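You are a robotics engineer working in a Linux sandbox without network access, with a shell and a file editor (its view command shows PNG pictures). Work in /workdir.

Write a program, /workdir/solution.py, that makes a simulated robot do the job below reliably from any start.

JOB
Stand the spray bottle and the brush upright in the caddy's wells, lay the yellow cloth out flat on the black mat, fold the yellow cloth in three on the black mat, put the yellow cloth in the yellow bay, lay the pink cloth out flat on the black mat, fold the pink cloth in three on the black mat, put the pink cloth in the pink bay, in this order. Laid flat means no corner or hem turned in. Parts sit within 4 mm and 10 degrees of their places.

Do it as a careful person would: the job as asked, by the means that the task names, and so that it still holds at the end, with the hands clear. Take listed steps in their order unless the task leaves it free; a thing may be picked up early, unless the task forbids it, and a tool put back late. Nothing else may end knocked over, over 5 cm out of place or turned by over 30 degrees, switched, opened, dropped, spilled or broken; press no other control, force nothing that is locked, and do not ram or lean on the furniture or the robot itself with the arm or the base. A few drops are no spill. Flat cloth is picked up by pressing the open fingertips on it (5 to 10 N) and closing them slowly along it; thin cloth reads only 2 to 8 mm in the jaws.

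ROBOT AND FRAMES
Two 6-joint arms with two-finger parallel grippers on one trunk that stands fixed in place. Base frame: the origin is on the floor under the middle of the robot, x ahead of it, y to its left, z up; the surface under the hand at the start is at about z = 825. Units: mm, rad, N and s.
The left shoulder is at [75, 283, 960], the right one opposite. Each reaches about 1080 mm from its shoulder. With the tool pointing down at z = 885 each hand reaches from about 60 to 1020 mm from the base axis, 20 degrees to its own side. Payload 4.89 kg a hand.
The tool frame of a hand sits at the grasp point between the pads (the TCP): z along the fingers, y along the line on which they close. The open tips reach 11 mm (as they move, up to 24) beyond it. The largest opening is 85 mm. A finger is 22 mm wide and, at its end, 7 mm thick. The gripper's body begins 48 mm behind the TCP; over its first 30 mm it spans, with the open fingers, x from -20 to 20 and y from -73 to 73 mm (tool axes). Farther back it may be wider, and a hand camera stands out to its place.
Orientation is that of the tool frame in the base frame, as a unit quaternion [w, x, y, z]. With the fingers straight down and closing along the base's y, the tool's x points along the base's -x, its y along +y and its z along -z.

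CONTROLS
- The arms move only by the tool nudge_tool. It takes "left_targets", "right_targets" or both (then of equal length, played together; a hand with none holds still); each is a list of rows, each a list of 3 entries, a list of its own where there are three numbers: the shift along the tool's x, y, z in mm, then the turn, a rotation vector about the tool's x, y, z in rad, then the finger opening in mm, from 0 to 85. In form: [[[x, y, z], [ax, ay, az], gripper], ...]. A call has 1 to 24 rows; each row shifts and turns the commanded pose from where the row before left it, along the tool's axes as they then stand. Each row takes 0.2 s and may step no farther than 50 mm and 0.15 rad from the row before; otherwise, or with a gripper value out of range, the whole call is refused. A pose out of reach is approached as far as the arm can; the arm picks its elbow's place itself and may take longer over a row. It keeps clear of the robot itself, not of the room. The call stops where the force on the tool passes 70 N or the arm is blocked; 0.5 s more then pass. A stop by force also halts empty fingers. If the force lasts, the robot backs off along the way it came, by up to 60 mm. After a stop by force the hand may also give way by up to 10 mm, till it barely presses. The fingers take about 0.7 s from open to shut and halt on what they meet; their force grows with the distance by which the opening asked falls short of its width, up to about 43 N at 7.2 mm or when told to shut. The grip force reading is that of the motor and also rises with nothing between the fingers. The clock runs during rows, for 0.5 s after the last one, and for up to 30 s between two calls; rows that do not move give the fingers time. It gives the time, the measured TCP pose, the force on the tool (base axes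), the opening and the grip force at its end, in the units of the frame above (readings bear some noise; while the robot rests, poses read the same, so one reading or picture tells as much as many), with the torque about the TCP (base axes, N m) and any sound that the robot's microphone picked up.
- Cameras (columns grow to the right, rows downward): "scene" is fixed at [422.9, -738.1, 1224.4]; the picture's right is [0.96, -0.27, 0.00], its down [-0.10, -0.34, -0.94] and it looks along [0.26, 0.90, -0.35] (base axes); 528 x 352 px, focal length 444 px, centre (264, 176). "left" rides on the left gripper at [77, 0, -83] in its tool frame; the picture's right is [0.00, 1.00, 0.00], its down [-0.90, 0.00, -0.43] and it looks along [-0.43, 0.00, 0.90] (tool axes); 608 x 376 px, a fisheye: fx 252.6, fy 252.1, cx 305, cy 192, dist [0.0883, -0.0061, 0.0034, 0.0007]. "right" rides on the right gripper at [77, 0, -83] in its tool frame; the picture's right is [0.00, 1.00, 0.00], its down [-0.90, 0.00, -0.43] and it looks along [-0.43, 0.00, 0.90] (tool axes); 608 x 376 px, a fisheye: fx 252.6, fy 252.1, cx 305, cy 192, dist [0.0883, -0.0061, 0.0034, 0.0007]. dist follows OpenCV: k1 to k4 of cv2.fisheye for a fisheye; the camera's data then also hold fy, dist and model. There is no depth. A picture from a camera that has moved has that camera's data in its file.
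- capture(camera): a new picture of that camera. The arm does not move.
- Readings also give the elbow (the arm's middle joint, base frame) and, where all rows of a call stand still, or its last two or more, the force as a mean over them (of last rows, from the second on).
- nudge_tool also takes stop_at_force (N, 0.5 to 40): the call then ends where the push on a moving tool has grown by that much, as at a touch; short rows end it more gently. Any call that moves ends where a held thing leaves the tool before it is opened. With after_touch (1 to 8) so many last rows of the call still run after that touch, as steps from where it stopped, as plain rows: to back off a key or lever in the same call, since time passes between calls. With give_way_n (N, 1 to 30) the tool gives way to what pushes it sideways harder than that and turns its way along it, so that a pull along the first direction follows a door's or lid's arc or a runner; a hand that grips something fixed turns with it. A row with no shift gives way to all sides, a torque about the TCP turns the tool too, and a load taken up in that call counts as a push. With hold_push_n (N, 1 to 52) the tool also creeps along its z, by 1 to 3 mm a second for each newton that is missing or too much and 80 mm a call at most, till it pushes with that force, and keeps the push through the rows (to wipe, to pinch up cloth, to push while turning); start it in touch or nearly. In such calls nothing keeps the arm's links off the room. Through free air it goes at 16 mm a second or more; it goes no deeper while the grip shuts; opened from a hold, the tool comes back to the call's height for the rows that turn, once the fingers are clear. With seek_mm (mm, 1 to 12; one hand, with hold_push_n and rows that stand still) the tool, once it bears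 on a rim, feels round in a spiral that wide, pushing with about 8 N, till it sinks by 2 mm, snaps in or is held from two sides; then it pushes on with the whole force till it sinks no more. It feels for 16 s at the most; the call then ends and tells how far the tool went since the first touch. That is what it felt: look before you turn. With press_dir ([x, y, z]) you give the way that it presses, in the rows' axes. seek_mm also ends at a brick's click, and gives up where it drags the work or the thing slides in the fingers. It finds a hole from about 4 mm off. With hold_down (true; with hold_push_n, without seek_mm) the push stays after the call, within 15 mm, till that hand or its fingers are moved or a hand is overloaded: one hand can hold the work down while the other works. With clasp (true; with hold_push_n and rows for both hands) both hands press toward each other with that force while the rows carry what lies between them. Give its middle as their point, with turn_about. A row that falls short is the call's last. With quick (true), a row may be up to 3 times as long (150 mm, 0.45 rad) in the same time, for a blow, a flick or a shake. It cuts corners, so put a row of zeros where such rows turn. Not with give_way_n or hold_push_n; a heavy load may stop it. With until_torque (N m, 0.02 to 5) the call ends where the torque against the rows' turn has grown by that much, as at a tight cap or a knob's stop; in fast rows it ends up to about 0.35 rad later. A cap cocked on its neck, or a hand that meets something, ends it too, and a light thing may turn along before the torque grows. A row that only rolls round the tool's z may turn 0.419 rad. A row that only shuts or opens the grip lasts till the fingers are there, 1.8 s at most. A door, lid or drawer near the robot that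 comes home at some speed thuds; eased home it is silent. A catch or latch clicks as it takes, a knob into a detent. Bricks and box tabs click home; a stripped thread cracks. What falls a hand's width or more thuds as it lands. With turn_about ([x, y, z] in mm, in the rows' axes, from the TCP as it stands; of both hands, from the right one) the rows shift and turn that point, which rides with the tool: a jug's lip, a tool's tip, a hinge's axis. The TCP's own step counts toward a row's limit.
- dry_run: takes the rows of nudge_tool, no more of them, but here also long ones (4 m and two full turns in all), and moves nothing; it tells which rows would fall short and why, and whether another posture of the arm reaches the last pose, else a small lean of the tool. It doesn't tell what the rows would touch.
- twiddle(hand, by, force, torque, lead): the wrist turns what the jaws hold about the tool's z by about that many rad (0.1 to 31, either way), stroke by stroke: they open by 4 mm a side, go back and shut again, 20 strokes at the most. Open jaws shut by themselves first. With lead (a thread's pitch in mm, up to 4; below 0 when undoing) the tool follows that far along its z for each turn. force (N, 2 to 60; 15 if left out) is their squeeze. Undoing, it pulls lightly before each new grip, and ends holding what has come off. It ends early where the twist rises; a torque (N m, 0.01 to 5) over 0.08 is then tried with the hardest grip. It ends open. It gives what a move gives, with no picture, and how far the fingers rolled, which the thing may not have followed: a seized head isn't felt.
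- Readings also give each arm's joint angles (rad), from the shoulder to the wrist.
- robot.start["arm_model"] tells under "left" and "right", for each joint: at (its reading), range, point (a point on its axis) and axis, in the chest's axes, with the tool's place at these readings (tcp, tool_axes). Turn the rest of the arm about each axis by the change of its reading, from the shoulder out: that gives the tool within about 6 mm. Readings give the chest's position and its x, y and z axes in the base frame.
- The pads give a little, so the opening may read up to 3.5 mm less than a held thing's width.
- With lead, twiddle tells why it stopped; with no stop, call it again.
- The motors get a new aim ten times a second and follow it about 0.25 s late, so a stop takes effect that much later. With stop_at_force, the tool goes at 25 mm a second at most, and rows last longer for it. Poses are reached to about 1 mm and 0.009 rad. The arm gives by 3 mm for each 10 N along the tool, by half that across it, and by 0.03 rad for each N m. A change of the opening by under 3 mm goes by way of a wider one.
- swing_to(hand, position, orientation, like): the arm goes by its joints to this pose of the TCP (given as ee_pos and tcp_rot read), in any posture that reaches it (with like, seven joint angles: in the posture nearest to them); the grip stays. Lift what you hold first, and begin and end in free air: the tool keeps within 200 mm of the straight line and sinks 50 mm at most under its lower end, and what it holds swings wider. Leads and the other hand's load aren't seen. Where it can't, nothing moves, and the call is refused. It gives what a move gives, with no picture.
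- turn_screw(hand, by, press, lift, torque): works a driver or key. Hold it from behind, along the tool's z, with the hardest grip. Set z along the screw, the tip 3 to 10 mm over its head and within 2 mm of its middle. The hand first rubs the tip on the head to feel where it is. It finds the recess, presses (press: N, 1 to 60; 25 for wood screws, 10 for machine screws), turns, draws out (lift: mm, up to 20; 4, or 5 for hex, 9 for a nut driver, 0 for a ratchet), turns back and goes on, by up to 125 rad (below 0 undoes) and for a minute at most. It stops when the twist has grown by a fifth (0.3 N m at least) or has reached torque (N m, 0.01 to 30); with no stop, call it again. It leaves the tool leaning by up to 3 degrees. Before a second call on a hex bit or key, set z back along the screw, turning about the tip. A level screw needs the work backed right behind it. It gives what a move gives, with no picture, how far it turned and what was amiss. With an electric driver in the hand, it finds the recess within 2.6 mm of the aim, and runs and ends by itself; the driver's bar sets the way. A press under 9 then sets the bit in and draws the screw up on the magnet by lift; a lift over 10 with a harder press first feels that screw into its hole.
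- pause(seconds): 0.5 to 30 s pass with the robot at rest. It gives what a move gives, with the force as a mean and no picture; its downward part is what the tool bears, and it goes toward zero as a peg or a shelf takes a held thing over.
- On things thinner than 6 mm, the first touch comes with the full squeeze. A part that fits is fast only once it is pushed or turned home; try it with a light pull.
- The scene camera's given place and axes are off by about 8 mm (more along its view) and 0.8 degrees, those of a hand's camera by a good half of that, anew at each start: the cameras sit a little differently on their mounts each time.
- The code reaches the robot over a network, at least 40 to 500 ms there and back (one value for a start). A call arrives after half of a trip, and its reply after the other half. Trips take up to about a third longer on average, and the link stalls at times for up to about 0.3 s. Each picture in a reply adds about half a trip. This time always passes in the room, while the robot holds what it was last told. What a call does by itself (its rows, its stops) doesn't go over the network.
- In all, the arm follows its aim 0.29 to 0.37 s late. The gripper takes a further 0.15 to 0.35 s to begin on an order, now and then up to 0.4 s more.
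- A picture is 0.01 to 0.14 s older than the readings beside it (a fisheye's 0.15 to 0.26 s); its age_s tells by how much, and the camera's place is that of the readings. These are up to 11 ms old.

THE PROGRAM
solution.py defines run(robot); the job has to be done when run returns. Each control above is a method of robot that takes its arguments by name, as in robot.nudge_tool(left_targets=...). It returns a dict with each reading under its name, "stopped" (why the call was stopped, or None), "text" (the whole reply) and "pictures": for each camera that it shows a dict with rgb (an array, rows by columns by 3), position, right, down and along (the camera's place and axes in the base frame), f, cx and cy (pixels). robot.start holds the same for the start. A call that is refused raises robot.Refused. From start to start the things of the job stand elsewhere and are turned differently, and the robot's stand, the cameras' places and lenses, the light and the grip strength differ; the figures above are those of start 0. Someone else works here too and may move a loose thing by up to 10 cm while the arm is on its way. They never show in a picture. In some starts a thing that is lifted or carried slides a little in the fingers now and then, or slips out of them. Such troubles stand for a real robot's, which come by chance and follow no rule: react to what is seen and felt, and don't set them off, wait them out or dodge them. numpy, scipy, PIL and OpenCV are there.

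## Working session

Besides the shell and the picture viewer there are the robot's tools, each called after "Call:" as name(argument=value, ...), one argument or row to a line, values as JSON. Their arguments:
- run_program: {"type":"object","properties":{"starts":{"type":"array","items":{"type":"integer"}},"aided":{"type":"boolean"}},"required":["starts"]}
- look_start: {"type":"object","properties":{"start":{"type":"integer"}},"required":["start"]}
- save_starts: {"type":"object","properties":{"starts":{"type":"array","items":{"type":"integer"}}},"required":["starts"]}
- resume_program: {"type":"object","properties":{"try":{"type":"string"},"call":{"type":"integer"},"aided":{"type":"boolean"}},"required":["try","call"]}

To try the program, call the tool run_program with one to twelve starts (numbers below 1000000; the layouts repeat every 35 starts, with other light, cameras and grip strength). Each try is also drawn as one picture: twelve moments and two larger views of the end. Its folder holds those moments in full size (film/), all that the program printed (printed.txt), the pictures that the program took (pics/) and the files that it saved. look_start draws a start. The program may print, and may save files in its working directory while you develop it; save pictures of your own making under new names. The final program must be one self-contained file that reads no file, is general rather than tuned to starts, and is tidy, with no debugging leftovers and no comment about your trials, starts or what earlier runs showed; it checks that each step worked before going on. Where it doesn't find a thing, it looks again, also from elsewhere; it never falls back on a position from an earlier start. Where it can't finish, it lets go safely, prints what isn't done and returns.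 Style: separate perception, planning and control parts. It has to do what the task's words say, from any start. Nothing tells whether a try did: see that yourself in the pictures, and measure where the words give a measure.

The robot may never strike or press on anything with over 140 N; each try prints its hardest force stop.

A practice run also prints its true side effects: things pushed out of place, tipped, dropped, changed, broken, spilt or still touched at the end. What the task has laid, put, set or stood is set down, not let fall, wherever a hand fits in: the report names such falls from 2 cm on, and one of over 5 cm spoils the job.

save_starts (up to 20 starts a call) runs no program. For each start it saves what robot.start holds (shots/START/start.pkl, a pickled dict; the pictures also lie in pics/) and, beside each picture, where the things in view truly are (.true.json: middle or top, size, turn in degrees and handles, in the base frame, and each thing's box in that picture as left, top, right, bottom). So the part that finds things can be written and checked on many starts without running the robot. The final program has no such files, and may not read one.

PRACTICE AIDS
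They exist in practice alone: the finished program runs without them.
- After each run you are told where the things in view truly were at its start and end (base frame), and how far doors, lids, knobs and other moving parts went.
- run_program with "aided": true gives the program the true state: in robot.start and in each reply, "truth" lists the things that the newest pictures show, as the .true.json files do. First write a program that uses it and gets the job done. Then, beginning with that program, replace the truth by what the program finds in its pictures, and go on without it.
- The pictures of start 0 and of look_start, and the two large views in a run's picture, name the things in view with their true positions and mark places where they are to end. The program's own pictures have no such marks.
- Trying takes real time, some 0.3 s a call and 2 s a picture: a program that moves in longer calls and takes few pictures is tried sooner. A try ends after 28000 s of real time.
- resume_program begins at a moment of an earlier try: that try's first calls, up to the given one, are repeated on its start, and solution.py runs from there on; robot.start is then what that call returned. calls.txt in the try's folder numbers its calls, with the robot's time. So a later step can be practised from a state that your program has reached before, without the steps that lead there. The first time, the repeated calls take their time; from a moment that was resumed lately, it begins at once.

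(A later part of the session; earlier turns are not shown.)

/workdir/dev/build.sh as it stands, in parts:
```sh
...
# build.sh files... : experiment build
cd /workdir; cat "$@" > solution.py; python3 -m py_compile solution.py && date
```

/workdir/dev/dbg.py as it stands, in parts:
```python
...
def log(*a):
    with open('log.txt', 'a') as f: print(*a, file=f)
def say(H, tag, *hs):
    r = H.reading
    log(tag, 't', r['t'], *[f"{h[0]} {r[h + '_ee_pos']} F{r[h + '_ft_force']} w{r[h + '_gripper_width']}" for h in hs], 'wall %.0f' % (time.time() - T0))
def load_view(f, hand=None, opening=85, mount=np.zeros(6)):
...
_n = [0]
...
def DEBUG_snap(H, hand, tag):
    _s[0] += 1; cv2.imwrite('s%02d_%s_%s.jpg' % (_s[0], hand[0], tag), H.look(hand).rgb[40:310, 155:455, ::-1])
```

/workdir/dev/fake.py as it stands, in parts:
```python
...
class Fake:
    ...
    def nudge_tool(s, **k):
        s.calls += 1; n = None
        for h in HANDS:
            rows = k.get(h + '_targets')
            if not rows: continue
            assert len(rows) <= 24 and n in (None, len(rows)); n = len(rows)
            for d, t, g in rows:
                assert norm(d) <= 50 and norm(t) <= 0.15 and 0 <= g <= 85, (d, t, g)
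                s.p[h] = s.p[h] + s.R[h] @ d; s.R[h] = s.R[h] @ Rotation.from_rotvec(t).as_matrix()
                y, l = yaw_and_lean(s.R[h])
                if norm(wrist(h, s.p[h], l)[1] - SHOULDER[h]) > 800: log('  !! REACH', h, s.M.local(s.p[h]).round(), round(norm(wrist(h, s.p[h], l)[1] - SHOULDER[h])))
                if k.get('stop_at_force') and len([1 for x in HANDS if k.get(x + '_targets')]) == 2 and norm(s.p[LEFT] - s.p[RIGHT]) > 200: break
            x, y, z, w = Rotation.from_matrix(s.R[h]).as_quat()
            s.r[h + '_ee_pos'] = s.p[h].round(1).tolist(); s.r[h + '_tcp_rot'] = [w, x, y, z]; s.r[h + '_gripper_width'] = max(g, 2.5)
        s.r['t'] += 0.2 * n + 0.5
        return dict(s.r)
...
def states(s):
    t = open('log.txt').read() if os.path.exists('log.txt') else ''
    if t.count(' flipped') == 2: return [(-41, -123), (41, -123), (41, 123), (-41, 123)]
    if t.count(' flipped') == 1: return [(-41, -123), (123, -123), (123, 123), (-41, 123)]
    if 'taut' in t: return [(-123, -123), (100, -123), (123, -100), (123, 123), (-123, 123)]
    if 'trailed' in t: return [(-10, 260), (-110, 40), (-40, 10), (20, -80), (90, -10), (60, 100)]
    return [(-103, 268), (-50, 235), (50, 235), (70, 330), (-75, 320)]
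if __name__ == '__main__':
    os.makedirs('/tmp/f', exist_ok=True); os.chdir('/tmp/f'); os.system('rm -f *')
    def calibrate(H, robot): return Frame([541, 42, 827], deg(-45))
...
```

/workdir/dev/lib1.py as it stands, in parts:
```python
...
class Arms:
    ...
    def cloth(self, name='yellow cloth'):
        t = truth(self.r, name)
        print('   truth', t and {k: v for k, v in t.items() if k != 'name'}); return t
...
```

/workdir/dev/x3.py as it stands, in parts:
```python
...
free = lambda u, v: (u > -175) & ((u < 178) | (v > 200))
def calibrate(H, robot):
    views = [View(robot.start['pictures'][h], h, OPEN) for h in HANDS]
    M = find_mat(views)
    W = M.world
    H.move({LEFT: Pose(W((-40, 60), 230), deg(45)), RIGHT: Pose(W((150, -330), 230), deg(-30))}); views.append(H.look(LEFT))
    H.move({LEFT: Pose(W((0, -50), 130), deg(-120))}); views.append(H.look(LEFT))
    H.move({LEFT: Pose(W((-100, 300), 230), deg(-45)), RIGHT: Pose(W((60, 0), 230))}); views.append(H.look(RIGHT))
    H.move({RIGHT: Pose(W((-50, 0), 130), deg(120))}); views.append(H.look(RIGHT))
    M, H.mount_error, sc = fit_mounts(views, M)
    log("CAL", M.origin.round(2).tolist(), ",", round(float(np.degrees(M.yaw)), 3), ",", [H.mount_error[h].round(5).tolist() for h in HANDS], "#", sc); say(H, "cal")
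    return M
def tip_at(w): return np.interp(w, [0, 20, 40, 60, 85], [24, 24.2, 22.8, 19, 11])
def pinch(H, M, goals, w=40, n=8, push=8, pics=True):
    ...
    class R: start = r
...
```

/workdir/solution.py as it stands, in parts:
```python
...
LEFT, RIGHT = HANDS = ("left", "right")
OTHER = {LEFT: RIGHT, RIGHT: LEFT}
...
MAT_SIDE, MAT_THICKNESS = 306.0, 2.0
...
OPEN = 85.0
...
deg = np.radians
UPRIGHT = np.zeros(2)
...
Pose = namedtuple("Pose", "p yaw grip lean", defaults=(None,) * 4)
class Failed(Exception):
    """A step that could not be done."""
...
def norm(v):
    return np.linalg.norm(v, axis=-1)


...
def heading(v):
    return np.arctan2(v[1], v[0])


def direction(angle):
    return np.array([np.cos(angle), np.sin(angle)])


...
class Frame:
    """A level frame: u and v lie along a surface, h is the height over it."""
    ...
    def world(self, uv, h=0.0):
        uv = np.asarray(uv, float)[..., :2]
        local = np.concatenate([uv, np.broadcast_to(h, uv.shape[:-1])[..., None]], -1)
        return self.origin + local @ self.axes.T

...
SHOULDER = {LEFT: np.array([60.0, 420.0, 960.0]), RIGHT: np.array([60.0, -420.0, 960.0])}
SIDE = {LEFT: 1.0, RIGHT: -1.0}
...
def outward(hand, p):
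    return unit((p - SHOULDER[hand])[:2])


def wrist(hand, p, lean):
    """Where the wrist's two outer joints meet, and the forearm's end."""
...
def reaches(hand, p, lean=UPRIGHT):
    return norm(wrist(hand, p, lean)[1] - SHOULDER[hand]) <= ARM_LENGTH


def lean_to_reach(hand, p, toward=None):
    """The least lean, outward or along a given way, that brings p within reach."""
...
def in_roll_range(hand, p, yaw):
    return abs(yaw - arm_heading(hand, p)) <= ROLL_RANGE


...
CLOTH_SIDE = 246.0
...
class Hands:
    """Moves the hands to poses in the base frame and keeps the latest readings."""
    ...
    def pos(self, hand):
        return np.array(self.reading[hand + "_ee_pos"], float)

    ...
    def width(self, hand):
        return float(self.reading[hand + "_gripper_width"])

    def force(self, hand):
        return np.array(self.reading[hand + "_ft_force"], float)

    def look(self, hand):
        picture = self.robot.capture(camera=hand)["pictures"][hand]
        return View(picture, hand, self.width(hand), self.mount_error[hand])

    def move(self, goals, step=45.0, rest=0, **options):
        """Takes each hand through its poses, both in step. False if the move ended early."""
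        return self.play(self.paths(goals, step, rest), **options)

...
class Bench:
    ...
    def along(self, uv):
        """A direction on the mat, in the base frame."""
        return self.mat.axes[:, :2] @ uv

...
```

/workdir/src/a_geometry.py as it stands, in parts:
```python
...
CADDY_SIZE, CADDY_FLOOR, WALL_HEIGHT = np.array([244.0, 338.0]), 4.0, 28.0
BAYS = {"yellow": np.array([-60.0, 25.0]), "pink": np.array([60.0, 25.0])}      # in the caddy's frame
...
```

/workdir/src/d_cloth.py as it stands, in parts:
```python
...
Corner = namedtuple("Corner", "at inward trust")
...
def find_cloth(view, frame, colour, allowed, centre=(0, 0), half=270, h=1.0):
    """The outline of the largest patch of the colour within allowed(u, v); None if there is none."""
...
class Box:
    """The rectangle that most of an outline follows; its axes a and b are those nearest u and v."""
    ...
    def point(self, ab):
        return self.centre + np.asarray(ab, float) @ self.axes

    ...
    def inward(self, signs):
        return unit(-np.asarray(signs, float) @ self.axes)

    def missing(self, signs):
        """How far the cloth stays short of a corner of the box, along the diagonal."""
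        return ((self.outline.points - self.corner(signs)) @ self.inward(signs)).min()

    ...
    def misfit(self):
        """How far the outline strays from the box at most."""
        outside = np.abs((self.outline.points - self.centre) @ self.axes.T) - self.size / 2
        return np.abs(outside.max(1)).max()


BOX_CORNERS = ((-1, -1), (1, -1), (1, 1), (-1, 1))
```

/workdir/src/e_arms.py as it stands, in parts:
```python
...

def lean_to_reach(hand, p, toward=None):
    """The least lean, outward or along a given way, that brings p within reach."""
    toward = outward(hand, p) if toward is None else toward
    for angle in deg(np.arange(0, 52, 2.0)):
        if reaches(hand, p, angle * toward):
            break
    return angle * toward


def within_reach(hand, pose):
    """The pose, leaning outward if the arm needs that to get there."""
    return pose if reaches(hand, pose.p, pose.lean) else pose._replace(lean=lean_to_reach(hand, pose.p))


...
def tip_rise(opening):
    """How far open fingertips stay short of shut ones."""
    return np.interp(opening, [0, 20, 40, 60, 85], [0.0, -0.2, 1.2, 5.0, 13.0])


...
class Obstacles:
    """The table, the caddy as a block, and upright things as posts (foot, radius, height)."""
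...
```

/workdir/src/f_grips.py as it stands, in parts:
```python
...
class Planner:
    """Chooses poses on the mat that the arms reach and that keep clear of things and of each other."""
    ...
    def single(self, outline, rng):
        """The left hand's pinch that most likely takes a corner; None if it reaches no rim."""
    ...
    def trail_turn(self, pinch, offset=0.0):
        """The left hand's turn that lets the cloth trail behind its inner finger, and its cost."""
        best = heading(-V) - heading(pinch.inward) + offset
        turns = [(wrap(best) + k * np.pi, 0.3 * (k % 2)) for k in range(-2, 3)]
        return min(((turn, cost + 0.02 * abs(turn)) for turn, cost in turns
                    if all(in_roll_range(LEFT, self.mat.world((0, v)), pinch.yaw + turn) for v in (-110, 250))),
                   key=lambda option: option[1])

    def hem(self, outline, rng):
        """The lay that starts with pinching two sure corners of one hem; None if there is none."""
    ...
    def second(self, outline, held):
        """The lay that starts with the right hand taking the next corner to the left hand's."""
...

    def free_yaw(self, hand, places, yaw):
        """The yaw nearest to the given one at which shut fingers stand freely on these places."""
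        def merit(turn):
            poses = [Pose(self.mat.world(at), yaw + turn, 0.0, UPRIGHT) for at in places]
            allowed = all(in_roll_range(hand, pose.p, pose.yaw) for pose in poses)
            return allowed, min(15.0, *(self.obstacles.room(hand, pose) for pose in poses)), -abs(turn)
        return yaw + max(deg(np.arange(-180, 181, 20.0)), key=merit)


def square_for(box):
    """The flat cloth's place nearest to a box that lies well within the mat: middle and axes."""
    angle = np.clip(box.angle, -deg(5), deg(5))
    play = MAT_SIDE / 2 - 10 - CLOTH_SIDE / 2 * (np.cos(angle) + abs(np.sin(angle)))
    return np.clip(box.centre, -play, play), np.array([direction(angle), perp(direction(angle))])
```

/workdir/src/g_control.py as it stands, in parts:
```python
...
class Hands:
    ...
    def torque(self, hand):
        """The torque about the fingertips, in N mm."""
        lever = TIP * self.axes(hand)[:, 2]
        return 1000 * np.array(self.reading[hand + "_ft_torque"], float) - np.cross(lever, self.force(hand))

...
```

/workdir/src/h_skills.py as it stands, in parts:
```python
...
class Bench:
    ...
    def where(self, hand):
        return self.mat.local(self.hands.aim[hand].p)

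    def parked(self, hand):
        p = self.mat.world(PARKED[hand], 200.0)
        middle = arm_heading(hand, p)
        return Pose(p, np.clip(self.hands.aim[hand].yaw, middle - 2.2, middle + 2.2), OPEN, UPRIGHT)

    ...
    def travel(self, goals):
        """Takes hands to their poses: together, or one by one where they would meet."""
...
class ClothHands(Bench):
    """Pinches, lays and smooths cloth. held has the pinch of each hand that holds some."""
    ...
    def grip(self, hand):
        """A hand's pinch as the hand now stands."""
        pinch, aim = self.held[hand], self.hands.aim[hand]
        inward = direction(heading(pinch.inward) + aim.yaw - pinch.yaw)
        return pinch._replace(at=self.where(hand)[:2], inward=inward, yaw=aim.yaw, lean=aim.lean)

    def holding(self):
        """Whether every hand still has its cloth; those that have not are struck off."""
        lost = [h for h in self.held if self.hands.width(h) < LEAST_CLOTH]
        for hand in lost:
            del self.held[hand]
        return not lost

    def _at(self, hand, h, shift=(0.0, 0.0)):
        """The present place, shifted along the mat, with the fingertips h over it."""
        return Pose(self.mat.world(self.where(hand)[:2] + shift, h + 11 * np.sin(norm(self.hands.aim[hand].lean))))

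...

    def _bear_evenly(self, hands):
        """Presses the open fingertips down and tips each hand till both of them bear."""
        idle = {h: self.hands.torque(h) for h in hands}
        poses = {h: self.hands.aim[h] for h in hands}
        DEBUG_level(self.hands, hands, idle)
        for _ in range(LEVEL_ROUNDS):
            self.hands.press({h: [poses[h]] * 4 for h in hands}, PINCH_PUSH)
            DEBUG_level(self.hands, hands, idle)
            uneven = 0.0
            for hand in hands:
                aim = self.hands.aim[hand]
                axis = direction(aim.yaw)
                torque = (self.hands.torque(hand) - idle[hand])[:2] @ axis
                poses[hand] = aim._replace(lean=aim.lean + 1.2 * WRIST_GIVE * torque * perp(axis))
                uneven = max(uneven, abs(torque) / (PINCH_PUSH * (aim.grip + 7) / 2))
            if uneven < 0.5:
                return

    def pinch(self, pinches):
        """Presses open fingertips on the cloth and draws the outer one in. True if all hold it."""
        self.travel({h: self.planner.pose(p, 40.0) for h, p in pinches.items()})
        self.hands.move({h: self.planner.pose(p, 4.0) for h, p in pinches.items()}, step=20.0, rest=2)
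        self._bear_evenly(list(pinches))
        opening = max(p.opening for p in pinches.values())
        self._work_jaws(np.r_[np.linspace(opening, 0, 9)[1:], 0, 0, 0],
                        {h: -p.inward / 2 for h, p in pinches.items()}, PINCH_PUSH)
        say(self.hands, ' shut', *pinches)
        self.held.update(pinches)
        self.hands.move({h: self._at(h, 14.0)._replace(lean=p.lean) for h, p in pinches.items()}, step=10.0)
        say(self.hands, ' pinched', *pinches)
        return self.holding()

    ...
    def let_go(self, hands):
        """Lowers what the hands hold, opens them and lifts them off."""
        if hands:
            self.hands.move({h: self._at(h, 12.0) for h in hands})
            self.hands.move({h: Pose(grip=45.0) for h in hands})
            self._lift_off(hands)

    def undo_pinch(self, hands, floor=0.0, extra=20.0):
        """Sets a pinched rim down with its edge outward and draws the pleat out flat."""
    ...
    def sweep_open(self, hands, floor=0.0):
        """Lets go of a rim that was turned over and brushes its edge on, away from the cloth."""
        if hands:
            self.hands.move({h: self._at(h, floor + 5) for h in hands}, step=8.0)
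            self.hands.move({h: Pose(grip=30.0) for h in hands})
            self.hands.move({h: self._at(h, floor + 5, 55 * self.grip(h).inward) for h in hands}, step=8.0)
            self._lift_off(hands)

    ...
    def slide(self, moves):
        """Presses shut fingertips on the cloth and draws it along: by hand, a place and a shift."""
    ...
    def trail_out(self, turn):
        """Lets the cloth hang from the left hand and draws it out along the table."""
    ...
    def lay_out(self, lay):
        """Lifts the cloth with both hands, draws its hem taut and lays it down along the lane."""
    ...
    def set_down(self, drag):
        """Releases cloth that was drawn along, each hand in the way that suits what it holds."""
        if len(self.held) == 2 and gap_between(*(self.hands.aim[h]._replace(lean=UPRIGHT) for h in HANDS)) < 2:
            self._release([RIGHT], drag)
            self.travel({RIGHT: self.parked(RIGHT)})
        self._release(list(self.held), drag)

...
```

```bash
cd /workdir; python3 - <<'E'
s=open('src/h_skills.py').read()
s=s.replace('''    def _bear_evenly(self, hands):
        """Presses the open fingertips down and tips each hand till both of them bear."""
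        idle = {h: self.hands.torque(h) for h in hands}
        poses''','''    def _bear_evenly(self, idle):
        """Presses the open fingertips down and tips each hand till both bear; idle has their torques in the air."""
        hands = list(idle)
        poses''')
s=s.replace('''        self.hands.move({h: self.planner.pose(p, 4.0) for h, p in pinches.items()}, step=20.0, rest=2)
        self._bear_evenly(list(pinches))''','''        idle = {h: self.hands.torque(h) for h in pinches}
        self.hands.move({h: self.planner.pose(p, floor + 4.0) for h, p in pinches.items()}, step=20.0)
        self._bear_evenly(idle)''')
s=s.replace('def pinch(self, pinches):','def pinch(self, pinches, floor=0.0):').replace('self._at(h, 14.0)._replace(lean=p.lean)','self._at(h, floor + 14.0)._replace(lean=p.lean)')
s+='''
    def turn_over(self, hinge, drag, floor):
        """Carries the held hem over a line through hinge and lets it go on the far side."""
        goals = {}
        for hand in HANDS:
            at = self.where(hand)[:2]
            radius = (hinge - at) @ drag
            goals[hand] = [Pose(self.mat.world(at + drag * (radius * (1 - np.cos(t)) - 6 * t / np.pi),
                                               floor + 6 + 0.8 * radius * np.sin(t)))
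                           for t in np.linspace(0, np.pi, 9)[1:]]
        self.hands.move(goals, step=15.0)
        say(self.hands, ' flipped', LEFT, RIGHT)
        kept = self.holding()
        self.sweep_open(list(self.held), floor)
        return kept
'''
open('src/h_skills.py','w').write(s)
s=open('dev/dbg.py').read()
s+='''
def DEBUG_level(H, hands, idle):
    for h in hands:
        ax = direction(H.aim[h].yaw)
        log('   lvl', h[0], 'tilt %.1f' % (1000 * H.axes(h)[2, 1]), 'tq %.0f' % ((H.torque(h) - idle[h])[:2] @ ax), 'Fz %.1f' % H.force(h)[2], 'z %.1f' % (H.pos(h)[2] - 827 + tip_rise(H.aim[h].grip)))
def variant(robot): return int(robot.start['pictures']['left']['rgb'].astype(int).sum()) % 1009
'''
s=s.replace("{h[0]} {r[h + '_ee_pos']} F{r[h + '_ft_force']} w{r[h + '_gripper_width']}","{h[0]} w{r[h + '_gripper_width']}")
open('dev/dbg.py','w').write(s)
s=open('dev/x3.py').read()
s=s[s.index('def calibrate'):s.index('def tip_at')].replace('230)','206)').replace('130)','106)')
open('dev/x5.py','w').write(s)
E
cat > src/j_cloth_job.py <<'E'


# ----------------------------------------------------------------------------
# The job: one cloth from its heap to its bay
# ----------------------------------------------------------------------------

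MOST_LAYS = 6
SEARCH_PLACES = ((0.0, 290.0), (200.0, 310.0), (0.0, 0.0), (100.0, 400.0))
HEM_OPENING, HEM_INSET, HEM_MARGIN = 32.0, 16.0, 18.0
END_OPENING, END_INSET = 36.0, 46.0
TWO_PLEATS = 4.0


class ClothJob:
    def __init__(self, hands, planner, colour, rng):
        self.hands, self.planner, self.mat, self.colour, self.rng = hands, planner, planner.mat, colour, rng
        self.work = ClothHands(hands, planner)
        self.last_seen = None

    # Looking

    def _on_table(self, u, v):
        """Where cloth can lie outside the caddy, whose floors have the cloths' colours."""
        local = self.planner.obstacles.caddy.local(self.mat.world(np.stack([u, v], -1)))
        return (u > -175) & (np.abs(local[..., :2]) > CADDY_SIZE / 2 + 1).any(-1)

    def _look(self, centre, looks=(U, V, -U, -V)):
        """The cloth's outline in a picture from above a place."""
        hand = RIGHT if centre[1] < 170 else LEFT
        centre = np.asarray(centre, float)
        goals = {hand: self.planner.view(hand, centre, looks if hand == RIGHT else (U,), self.hands.aim[hand].yaw)}
        if OTHER[hand] not in self.work.held:
            goals[OTHER[hand]] = self.work.parked(OTHER[hand])
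        self.work.travel(goals)
        outline = find_cloth(self.hands.look(hand), self.mat, self.colour, self._on_table, centre)
        if outline: log('view', _n[0], 'area %.0f' % outline.area, 'hid %d' % outline.hidden.sum(), [(int(k.at[0]), int(k.at[1]), int(100 * k.trust)) for k in outline.corners if k.trust > 0.1])
        return outline

    def survey(self):
        """The cloth's whole outline, looked for where it was last and then everywhere."""
        for place in ([] if self.last_seen is None else [self.last_seen]) + list(SEARCH_PLACES):
            outline = self._look(place)
            if outline is None:
                continue
            if outline.hidden.sum() > 10 or norm(outline.centre - place) > 110:
                long_way = np.argmax(np.ptp(outline.points, axis=0))
                outline = self._look(outline.centre, ((V, -V), (U, -U))[long_way]) or outline
            self.last_seen = outline.centre
            return outline
        raise Failed(f"the {self.colour} cloth was not found")

    # Laying out

    def lay_flat(self):
        for _ in range(MOST_LAYS):
            outline = self.survey()
            if Box(outline).spread() and self._smooth(outline):
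                return
            self._lay_anew(self.outline if Box(outline).spread() else outline)
        raise Failed(f"the {self.colour} cloth would not lie flat")

    def _lay_anew(self, outline):
        work = self.work
        lay = self.planner.hem(outline, self.rng)
        if lay:
            log('HEM', [(p.at.round(), round(p.trust, 2)) for p in lay.pinches.values()], lay.lane.drag)
            self._take(lay.pinches)
        else:
            pinch = self.planner.single(outline, self.rng)
            if pinch is None:
                raise Failed(f"the {self.colour} cloth lies out of reach")
            log('ONE', pinch.at.round(), round(pinch.trust, 2), np.degrees(norm(pinch.lean)).round())
            work.travel({RIGHT: work.parked(RIGHT)})
            self._take({LEFT: pinch})
        drag = V
        if list(work.held) == [LEFT]:
            lay = self._take_second()
        if len(work.held) == 2:
            work.lay_out(lay)
            drag, self.last_seen = lay.lane.drag, np.zeros(2)
        work.set_down(drag)

    def _take(self, pinches):
        """Pinches corners; a hand that comes up empty looks again and tries once more."""
        if self.work.pinch(pinches):
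            return
        for hand in [h for h in pinches if h not in self.work.held]:
            old = pinches[hand]
            self.hands.move({hand: self.planner.pose(old, 70.0)._replace(grip=OPEN)})
            outline = find_cloth(self.hands.look(hand), self.mat, self.colour, self._on_table, old.at, 110)
            near = [c for c in (outline.corners if outline else []) if norm(c.at - old.at) < 50]
            corner = max(near, key=lambda c: c.trust, default=None)
            options = self.planner.pinches(hand, corner, may_lean=len(pinches) == 1) if corner else []
            options = [p for p in options if abs(p.yaw - old.yaw) < 0.5]
            log('RETRY', hand, corner and round(corner.trust, 2), len(options))
            if options:
                self.work.pinch({hand: options[0]._replace(yaw=old.yaw, inward=old.inward, trust=old.trust)})

    def _take_second(self):
        """Trails the cloth from the left hand till the next corner shows, and takes that with the right."""
        work = self.work
        work.travel({RIGHT: work.parked(RIGHT)})
        for offset in deg([0, 60, -60]) if work.held[LEFT].trust > 0.4 else [0.0]:
            turn = self.planner.trail_turn(work.grip(LEFT), offset)[0]
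            kept = work.trail_out(turn)
            self.last_seen = np.array([0.0, 130.0])
            if not kept or work.held[LEFT].trust <= 0.4:
                break
            outline = self._look((0.0, 0.0), (V,))
            lay = outline and self.planner.second(outline, work.grip(LEFT))
            if lay:
                log('SECOND', lay.pinches[RIGHT].at.round(), round(lay.pinches[RIGHT].trust, 2), lay.lane.drag, np.degrees(norm(lay.pinches[LEFT].lean)).round())
                self.hands.move({LEFT: Pose(lean=lay.pinches[LEFT].lean)})
                self._take({RIGHT: lay.pinches[RIGHT]})
                if RIGHT in work.held:
                    return lay
            work.travel({RIGHT: work.parked(RIGHT)})
        return None

    def _smooth(self, outline):
        """Draws the corners of a spread cloth to those of a square on the mat. True once it lies flat there."""
        for attempt in range(7):
            self.outline = outline
            box = Box(outline)
            log('BOX', box.centre.round(), box.size.round(), round(np.degrees(box.angle), 1), [round(box.missing(s)) for s in BOX_CORNERS], [int(100 * box.tip(s).trust) for s in BOX_CORNERS], round(box.misfit(), 1))
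            if box.flat():
                return True
            if attempt == 6 or not box.spread() or (attempt >= 2 and box.turned_in()):
                return False
            moves = smoothing_moves(box)
            log('SLIDE', [(h[0], at.round(), d.round()) for h, (at, d) in moves.items()])
            self.work.slide(moves)
            self.last_seen = np.zeros(2)
            outline = self.survey()

    # Folding

    def fold_in_three(self):
        box = Box(self.outline)
        for side, floor in ((-1, 2.0), (1, 4.0)):
            a, b = box.axes
            corners = {h: Corner(box.hem_point(side, SIDE[h] * (box.size[1] / 2 - HEM_MARGIN)), -side * a, 1.0)
                       for h in HANDS}
            flap = 79.0 if side < 0 else box.size[0] - 84.0
            pinches = self.planner.pair(corners, HEM_INSET, HEM_OPENING)
            if not self.work.pinch(pinches):
                self.work.pinch({h: p._replace(at=p.at + 6 * p.inward) for h, p in pinches.items() if h not in self.work.held})
            if len(self.work.held) < 2:
                self.work.undo_pinch(list(self.work.held))
                return False
            self.work.turn_over(box.point((side * (box.size[0] / 2 - flap), 0)), -side * a, floor)
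            self.outline = self.survey()
            box = Box(self.outline)
            log('FOLDED', box.centre.round(), box.size.round(), round(np.degrees(box.angle), 1), round(box.misfit(), 1))
        return True

    # Putting away

    def put_away(self):
        work, caddy, box = self.work, self.planner.obstacles.caddy, Box(self.outline)
        a, b = box.axes
        ends = {h: Corner(box.point((0, SIDE[h] * box.size[1] / 2)), -SIDE[h] * b, 1.0) for h in HANDS}
        cameras = {LEFT: -a, RIGHT: a}
        wanted = {h: max(self.planner.pinches(h, ends[h], END_INSET, END_OPENING),
                         key=lambda p: direction(p.yaw - self.mat.yaw) @ cameras[h]) for h in HANDS}
        for aside in (0.0, -14.0, 14.0):
            todo = {h: p._replace(at=p.at + aside * a) for h, p in wanted.items() if h not in work.held}
            work.pinch(todo, floor=5.0)
            for h in todo: DEBUG_snap(self.hands, h, 'end')
            work.undo_pinch([h for h in work.held if self.hands.width(h) < TWO_PLEATS], 4.0, 4.0)
            if len(work.held) == 2:
                break
        else:
            work.undo_pinch(list(work.held), 4.0, 4.0)
            return False
        turn = caddy.yaw - self.mat.yaw - box.angle
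        places = {h: BAYS[self.bay] + (work.where(h)[:2] - box.centre) @ box.axes.T for h in HANDS}
        goals = {}
        for h in HANDS:
            aim, slack = self.hands.aim[h], -SIDE[h] * 4 * V
            high = caddy.world(places[h] + slack, 75.0)
            lean = lean_to_reach(h, high, caddy.along(U)[:2])
            goals[h] = [Pose(self.mat.world(work.where(h), 75.0)), Pose(high, aim.yaw + turn, 0.0, lean),
                        Pose(caddy.world(places[h] + slack, 24.0))]
        self.hands.move({h: g[:2] for h, g in goals.items()}, step=25.0)
        say(self.hands, ' over', LEFT, RIGHT)
        for h in HANDS: DEBUG_snap(self.hands, h, 'carry')
        self.hands.move({h: g[2] for h, g in goals.items()}, step=15.0)
        for group in ([[h] for h in HANDS] if any(self.hands.aim[h].lean.any() for h in HANDS) else [list(HANDS)]):
            work.undo_pinch(group, 6.0, 4.0)
        work.travel({LEFT: work.parked(LEFT), RIGHT: within_reach(RIGHT, Pose(caddy.world(BAYS[self.bay] + 30 * U, 180.0), caddy.yaw, OPEN, UPRIGHT))})
        cv2.imwrite('bay.jpg', self.hands.look(RIGHT).rgb[..., ::-1])
E
python3 - <<'E'
s=open('/workdir/src/f_grips.py').read()
s=s.replace('''    def free_yaw(''','''    def view(self, hand, centre, looks, yaw):
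        """A pose from which a hand's camera sees the table round a place, looking along one of these ways."""
        height, ahead = (231.0, 45.0) if hand == RIGHT else (180.0, -10.0)
        poses = [Pose(self.mat.world(centre + ahead * look, height), self.mat.yaw + heading(look) + k * 2 * np.pi,
                      OPEN, UPRIGHT) for look in looks for k in (-1, 0, 1)]
        pose = min((p for p in poses if in_roll_range(hand, p.p, p.yaw)), key=lambda p: abs(p.yaw - yaw))
        while not reaches(hand, pose.p):
            pose = pose._replace(p=pose.p - np.r_[10 * outward(hand, pose.p), 0.0])
        return pose

    def free_yaw(''')
s+='''

def smoothing_moves(box):
    """Which two corners to draw where: by hand, the place to press and its shift."""
    centre, axes = square_for(box)
    moves = {}
    for signs in BOX_CORNERS:
        tip, goal = box.tip(signs), centre + np.array(signs) * CLOTH_SIDE / 2 @ axes
        sharp = tip.trust > 0.3
        moves[signs] = (tip.at + (20 if sharp else 38) * box.inward(signs),
                        goal - (tip.at if sharp else box.corner(signs)))
    pull = {signs: -shift @ box.inward(signs) for signs, (_, shift) in moves.items()}
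    if norm(centre - box.centre) > 16:
        pair = sorted(BOX_CORNERS, key=pull.get)[2:]
    else:
        pair = max((BOX_CORNERS[::2], BOX_CORNERS[1::2]), key=lambda pair: sum(norm(moves[s][1]) + pull[s] for s in pair))
    right, left = sorted(pair, key=lambda signs: 1.1 * signs[1] - signs[0])
    return {LEFT: moves[left], RIGHT: moves[right]}
'''
open('/workdir/src/f_grips.py','w').write(s)
s=open('/workdir/src/d_cloth.py').read()
s=s.replace('''

BOX_CORNERS =''','''
    def hem_point(self, side, along):
        """The point of the rim on one side along a, at a given place along b."""
        local = (self.outline.points - self.centre) @ self.axes.T
        return self.point((side * np.median(np.abs(local[(local[:, 0] * side > 0) & (np.abs(local[:, 1] - along) < 8), 0])), along))

    def spread(self):
        """Whether the cloth lies open, though perhaps rumpled."""
        return self.outline.area > 0.87 * CLOTH_SIDE ** 2 and np.abs(self.size - CLOTH_SIDE).max() < 28

    def turned_in(self):
        return min(self.tip(signs).trust for signs in BOX_CORNERS) < 0.3

    def flat(self):
        """Whether the cloth lies on the mat at its full size, with straight hems and four sharp corners."""
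        return (self.outline.area > 0.97 * CLOTH_SIDE ** 2 and np.abs(self.size - CLOTH_SIDE).max() < 6
                and self.misfit() < 6 and min(self.tip(signs).trust for signs in BOX_CORNERS) > 0.55
                and np.abs(self.outline.points).max() < MAT_SIDE / 2 - 4 and abs(self.angle) < deg(8))


BOX_CORNERS =''')
open('/workdir/src/d_cloth.py','w').write(s)
E
cat > dev/e10.py <<'E'
def run(robot):
    global LEVEL_ROUNDS
    H = Hands(robot)
    M = calibrate(H, robot); k = variant(robot)
    LEVEL_ROUNDS = (1, 3)[k % 2]
    caddy = Frame(M.world((302, 27.6), 2), M.yaw)
    ob = Obstacles(caddy); ob.posts = {'bottle': (caddy.world((-60, -144)), 17, 114), 'brush': (caddy.world((60, -144)), 10, 85)}
    J = ClothJob(H, Planner(M, ob), 'yellow', np.random.default_rng(k)); J.bay = ('yellow', 'pink')[k // 2 % 2]
    log('VARIANT', LEVEL_ROUNDS, J.bay)
    try:
        J.lay_flat(); say(H, 'FLAT')
        if J.fold_in_three(): J.put_away()
    except Failed as e: log('FAILED', e)
    say(H, 'end')
E
cat > dev/b.sh <<'E'
#!/bin/bash
cd /workdir; dev/build.sh src/{a,b,c,d,e,f,g,h,i,j}_*.py "$@" 2>&1 | grep -v 'No such file'
E
chmod +x dev/b.sh; sed -i 's/cat "$@" > solution.py;/cat "$@" > solution.py 2>\/dev\/null;/' dev/build.sh
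python3 - <<'E'
s=open('/workdir/dev/fake.py').read()
s=s.replace("if norm(wrist(h, s.p[h], l)[1] - SHOULDER[h]) > 800: log('  !! REACH', h, s.M.local(s.p[h]).round(), round(norm(wrist(h, s.p[h], l)[1] - SHOULDER[h])))","tip = s.p[h] + 24 * s.R[h][:, 2]; st = norm(wrist(h, tip, l)[1] - SHOULDER[h])\n                if st > 800: log('  !! REACH', h, s.M.local(tip).round(), round(st))")
s=s.replace("max(g, 2.5)","max(g, 2.5 if 'FOLDED' not in open('log.txt').read() else 5.0)")
s=s.replace("    if 'taut' in t:","    if t.count('SLIDE') > 1: return [(-123, -123), (123, -123), (123, 123), (-123, 123)]\n    if 'taut' in t:").replace("(-110, 40)","(-110, 85)")
s=s.replace("os.system('rm -f *')","os.system('rm -f *; touch log.txt')")
open('/workdir/dev/fake.py','w').write(s)
E
dev/b.sh dev/{dbg,x5,e10}.py; python3 dev/fake.py 7 0; grep -v lvl /tmp/f/log.txt | cut -c1-150;  python3 dev/fake.py 7 3; grep '!!' /tmp/f/log.txt | cut -c1-150
```

```text
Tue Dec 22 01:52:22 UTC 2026
calls 149 t 395.6999999999998
VARIANT 1 yellow
view 1 area 12781 hid 0 [(-101, 268, 93), (49, 235, 55), (68, 330, 43)]
ONE [-76. 275.] 0.93 0.0
 shut t 12.0 l w2.5 wall 2
 pinched t 12.7 l w2.5 wall 2
 trailed t 21.0 l w2.5 wall 2
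view 2 area 32895 hid 0 [(-108, 83, 41), (19, -78, 70)]
 trailed t 33.4 l w2.5 wall 3
view 3 area 32895 hid 0 [(-108, 83, 41), (19, -78, 70)]
 trailed t 46.800000000000004 l w2.5 wall 5
view 4 area 32892 hid 0 [(-108, 83, 41), (19, -78, 70)]
view 5 area 31486 hid 71 [(-108, 84, 46), (89, -8, 12)]
view 6 area 32911 hid 0 [(-108, 85, 49), (20, -78, 62)]
ONE [-82.  89.] 0.49 0.0
 shut t 78.9 l w2.5 wall 10
 pinched t 79.60000000000001 l w2.5 wall 10
 trailed t 87.9 l w2.5 wall 10
view 7 area 32892 hid 0 [(-108, 83, 41), (19, -78, 70)]
 trailed t 100.7 l w2.5 wall 12
view 8 area 32892 hid 0 [(-108, 83, 41), (19, -78, 70)]
 trailed t 114.10000000000001 l w2.5 wall 13
view 9 area 32895 hid 0 [(-108, 83, 41), (19, -78, 70)]
view 10 area 31486 hid 71 [(-108, 84, 46), (89, -8, 12)]
view 11 area 32911 hid 0 [(-108, 85, 49), (20, -78, 62)]
ONE [-82.  89.] 0.49 0.0
 shut t 146.2 l w2.5 wall 19
 pinched t 146.89999999999998 l w2.5 wall 19
 trailed t 155.19999999999996 l w2.5 wall 19
view 12 area 32892 hid 0 [(-108, 83, 41), (19, -78, 70)]
 trailed t 167.99999999999994 l w2.5 wall 20
view 13 area 32892 hid 0 [(-108, 83, 41), (19, -78, 70)]
 trailed t 181.39999999999992 l w2.5 wall 22
view 14 area 32895 hid 0 [(-108, 83, 41), (19, -78, 70)]
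view 15 area 31486 hid 71 [(-108, 84, 46), (89, -8, 12)]
view 16 area 32911 hid 0 [(-108, 85, 49), (20, -78, 62)]
ONE [-82.  89.] 0.49 0.0
 shut t 213.4999999999999 l w2.5 wall 27
 pinched t 214.19999999999987 l w2.5 wall 27
 trailed t 222.49999999999986 l w2.5 wall 28
view 17 area 32892 hid 0 [(-108, 83, 41), (19, -78, 70)]
 trailed t 235.29999999999984 l w2.5 wall 29
view 18 area 32892 hid 0 [(-108, 83, 41), (19, -78, 70)]
 trailed t 248.69999999999982 l w2.5 wall 31
view 19 area 32892 hid 0 [(-108, 83, 41), (19, -78, 70)]
view 20 area 31486 hid 71 [(-108, 84, 46), (89, -8, 12)]
view 21 area 32911 hid 0 [(-108, 85, 49), (20, -78, 62)]
ONE [-82.  89.] 0.49 0.0
 shut t 280.79999999999984 l w2.5 wall 36
 pinched t 281.49999999999983 l w2.5 wall 36
 trailed t 289.79999999999984 l w2.5 wall 36
view 22 area 32892 hid 0 [(-108, 83, 41), (19, -78, 70)]
 trailed t 302.59999999999985 l w2.5 wall 38
view 23 area 32892 hid 0 [(-108, 83, 41), (19, -78, 70)]
 trailed t 315.99999999999983 l w2.5 wall 39
view 24 area 32892 hid 0 [(-108, 83, 41), (19, -78, 70)]
view 25 area 31486 hid 71 [(-108, 84, 46), (89, -8, 12)]
view 26 area 32911 hid 0 [(-108, 85, 49), (20, -78, 62)]
ONE [-82.  89.] 0.49 0.0
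 shut t 348.09999999999985 l w2.5 wall 45
 pinched t 348.79999999999984 l w2.5 wall 45
 trailed t 357.09999999999985 l w2.5 wall 45
view 27 area 32892 hid 0 [(-108, 83, 41), (19, -78, 70)]
 trailed t 369.89999999999986 l w2.5 wall 46
view 28 area 32892 hid 0 [(-108, 83, 41), (19, -78, 70)]
 trailed t 383.29999999999984 l w2.5 wall 48
view 29 area 32892 hid 0 [(-108, 83, 41), (19, -78, 70)]
FAILED the yellow cloth would not lie flat
end t 395.6999999999998 wall 50
calls 149 t 395.6999999999998
```

```bash
cd /workdir; python3 - <<'E'
s=open('/workdir/dev/fake.py').read()
s=s.replace("[(-10, 260), (-110, 85), (-40, 10), (20, -80), (90, -10), (60, 100)]","[(-10, 275), (-112, 90), (-32, 46), (20, 0), (90, 30), (60, 130)]")
open('/workdir/dev/fake.py','w').write(s)
s=open('/workdir/src/j_cloth_job.py').read()
s=s.replace("outline = self._look(place)\n","outline = self._look(place, (U, -U) if 80 < place[1] else (U, V, -U, -V))\n").replace("def _look(self, centre, looks=(U, V, -U, -V)):","def _look(self, centre, looks):")
open('/workdir/src/j_cloth_job.py','w').write(s)
E
dev/b.sh dev/{dbg,x5,e10}.py; python3 dev/fake.py 7 0; grep -v lvl /tmp/f/log.txt | cut -c1-150 | head -50;  python3 dev/fake.py 7 3; grep '!!' /tmp/f/log.txt | cut -c1-150
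```

```text
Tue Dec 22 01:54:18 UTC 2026
calls 70 t 137.60000000000002
VARIANT 1 yellow
view 1 area 12781 hid 0 [(-101, 268, 93), (49, 235, 55), (68, 330, 43)]
ONE [-76. 275.] 0.93 0.0
 shut t 12.0 l w2.5 wall 2
 pinched t 12.7 l w2.5 wall 2
 trailed t 21.0 l w2.5 wall 3
view 2 area 27298 hid 9 [(-110, 89, 97), (20, 0, 17), (89, 31, 90)]
SECOND [-85.  99.] 0.97 [-1. -0.] 14.0
 shut t 32.0 r w2.5 wall 5
 pinched t 32.7 r w2.5 wall 5
  !! SHORT None ('left', array([ 700.,   57., 1087.]), 0, array([ 697.62,   55.11, 1086.71]), 0) ('right', array([ 526., -117., 1087.]), 90, array([ 5
 taut 193 t 38.900000000000006 l w2.5 r w2.5 wall 5
view 3 area 59938 hid 0 [(-121, 122, 95), (-121, -122, 89), (121, 122, 96)]
BOX [0. 0.] [246. 246.] -0.0 [1, 16, 2, 1] [89, 0, 96, 95] 11.7
SLIDE [('l', array([107., 108.]), array([2., 1.])), ('r', array([-108., -108.]), array([-1., -1.]))]
view 4 area 59916 hid 0 [(-121, 122, 95), (-122, -121, 91), (121, 122, 95)]
BOX [0. 0.] [246. 246.] -0.0 [1, 16, 2, 1] [91, 0, 95, 95] 11.6
SLIDE [('l', array([108., 108.]), array([2., 1.])), ('r', array([-108., -108.]), array([-1., -1.]))]
view 5 area 60168 hid 0 [(-121, 122, 95), (-122, -122, 90), (121, -122, 94), (121, 121, 95)]
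BOX [0. 0.] [246. 246.] -0.0 [1, 1, 2, 1] [90, 94, 95, 95] 1.0
FLAT t 69.5 wall 11
 shut t 79.5 l w2.5 r w2.5 wall 11
 pinched t 80.4 l w2.5 r w2.5 wall 11
 flipped t 83.7 l w2.5 r w2.5 wall 11
view 6 area 40145 hid 0 [(-39, 122, 97), (-39, -121, 95), (122, -121, 91), (121, 122, 96)]
FOLDED [41.  0.] [164. 246.] 0.1 1.1
 shut t 98.60000000000002 l w5.0 r w5.0 wall 14
 pinched t 99.30000000000003 l w5.0 r w5.0 wall 14
 flipped t 102.60000000000002 l w5.0 r w5.0 wall 14
view 7 area 20136 hid 0 [(-40, 122, 91), (-40, -121, 80), (40, -121, 99), (40, 122, 99)]
FOLDED [0. 0.] [ 82. 246.] -0.0 0.7
  !! GAP -8 t 119.30000000000004
 shut t 122.40000000000003 l w5.0 r w5.0 wall 17
  !! GAP -8 t 122.40000000000003
 pinched t 123.10000000000004 l w5.0 r w5.0 wall 17
  !! GAP -16 t 123.10000000000004
 over t 126.20000000000003 l w5.0 r w5.0 wall 17
  !! GAP -16 t 126.20000000000003
  !! GAP -32 t 127.50000000000003
  !! GAP -32 t 129.00000000000003
  !! GAP -16 t 130.50000000000003
end t 137.60000000000002 wall 19
calls 74 t 146.00000000000003
  !! SHORT None ('left', array([ 700.,   57., 1087.]), 0, array([ 697.62,   55.11, 1086.71]), 0) ('right', array([ 526., -117., 1087.]), 90, array([ 5
  !! GAP -8 t 119.30000000000004
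  !! GAP -8 t 122.40000000000003
  !! GAP -9 t 123.10000000000004
  !! GAP 7 t 127.20000000000003
  !! GAP 7 t 128.50000000000003
  !! GAP 7 t 129.80000000000004
  !! GAP 10 t 135.30000000000004
  !! GAP 10 t 136.80000000000004
```

```bash
cd /workdir; python3 - <<'E'
s=open('/workdir/src/j_cloth_job.py').read()
s=s[:s.index('    def put_away(self):')]+'''    def _take_end(self, hand, box):
        """Pinches all layers at one end of the folded cloth."""
        work, (a, b) = self.work, box.axes
        end = Corner(box.point((0, SIDE[hand] * box.size[1] / 2)), -SIDE[hand] * b, 1.0)
        pinch = min(self.planner.pinches(hand, end, END_INSET[hand], END_OPENING),
                    key=lambda p: SIDE[hand] * direction(p.yaw - self.mat.yaw) @ a)
        for aside in (0.0, -14.0, 14.0):
            work.pinch({hand: pinch._replace(at=pinch.at + aside * a)}, floor=5.0)
            DEBUG_snap(self.hands, hand, 'end')
            if self.hands.width(hand) > TWO_PLEATS:
                return True
            work.undo_pinch([hand] if hand in work.held else [], 4.0, 4.0)
        return False

    def put_away(self):
        work, caddy, box = self.work, self.planner.obstacles.caddy, Box(self.outline)
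        work.travel({RIGHT: work.parked(RIGHT)})
        if not self._take_end(LEFT, box):
            return False
        self.hands.move({LEFT: Pose(lean=-END_LEAN * self.mat.along(box.axes[1])[:2])})
        if not self._take_end(RIGHT, box):
            work.let_go([LEFT])
            return False
        turn = caddy.yaw - self.mat.yaw - box.angle
        lifted, over, lowered = {}, {}, {}
        for hand in HANDS:
            aim = self.hands.aim[hand]
            place = BAYS[self.bay] + (work.where(hand)[:2] - box.centre) @ box.axes.T - SIDE[hand] * 3 * V
            high = caddy.world(place, 70.0)
            lean = lean_to_reach(hand, high, caddy.along(U)[:2], aim.lean)
            lifted[hand] = Pose(self.mat.world(work.where(hand), 70.0))
            over[hand] = Pose(high, aim.yaw + turn, 0.0, lean)
            lowered[hand] = Pose(caddy.world(place, 20.0))
        self.hands.move({h: [lifted[h], over[h]] for h in HANDS}, step=25.0)
        say(self.hands, ' over', LEFT, RIGHT)
        for h in HANDS: DEBUG_snap(self.hands, h, 'carry')
        self.hands.move(lowered, step=15.0)
        work.undo_pinch([RIGHT], 6.0, 2.0)
        work.travel({RIGHT: work.parked(RIGHT)})
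        self.hands.move({LEFT: Pose(lean=lean_to_reach(LEFT, over[LEFT].p, caddy.along(U)[:2]))})
        work.undo_pinch([LEFT], 6.0, 2.0)
        work.travel({LEFT: work.parked(LEFT), RIGHT: within_reach(RIGHT, Pose(caddy.world(BAYS[self.bay] + 30 * U, 180.0), caddy.yaw, OPEN, UPRIGHT))})
        cv2.imwrite('bay.jpg', self.hands.look(RIGHT).rgb[..., ::-1])
'''
s=s.replace("END_OPENING, END_INSET = 36.0, 46.0","END_OPENING, END_INSET, END_LEAN = 34.0, {LEFT: 37.0, RIGHT: 47.0}, deg(16)")
open('/workdir/src/j_cloth_job.py','w').write(s)
s=open('/workdir/src/e_arms.py').read()
s=s.replace('''def lean_to_reach(hand, p, toward=None):
    """The least lean, outward or along a given way, that brings p within reach."""''','''def lean_to_reach(hand, p, toward=None, start=UPRIGHT):
    """The least further lean, outward or along a given way, that brings p within reach."""''').replace("reaches(hand, p, angle * toward)","reaches(hand, p, start + angle * toward)").replace("    return angle * toward\n","    return start + angle * toward\n")
open('/workdir/src/e_arms.py','w').write(s)
E
dev/b.sh dev/{dbg,x5,e10}.py; python3 dev/fake.py 7 0; grep '!!' /tmp/f/log.txt | cut -c1-150;  python3 dev/fake.py 7 3; grep '!!' /tmp/f/log.txt | cut -c1-150
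```

```text
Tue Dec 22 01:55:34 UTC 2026
calls 83 t 160.70000000000007
  !! SHORT None ('left', array([ 700.,   57., 1087.]), 0, array([ 697.62,   55.11, 1086.71]), 0) ('right', array([ 526., -117., 1087.]), 90, array([ 5
calls 83 t 162.70000000000007
  !! SHORT None ('left', array([ 700.,   57., 1087.]), 0, array([ 697.62,   55.11, 1086.71]), 0) ('right', array([ 526., -117., 1087.]), 90, array([ 5
```

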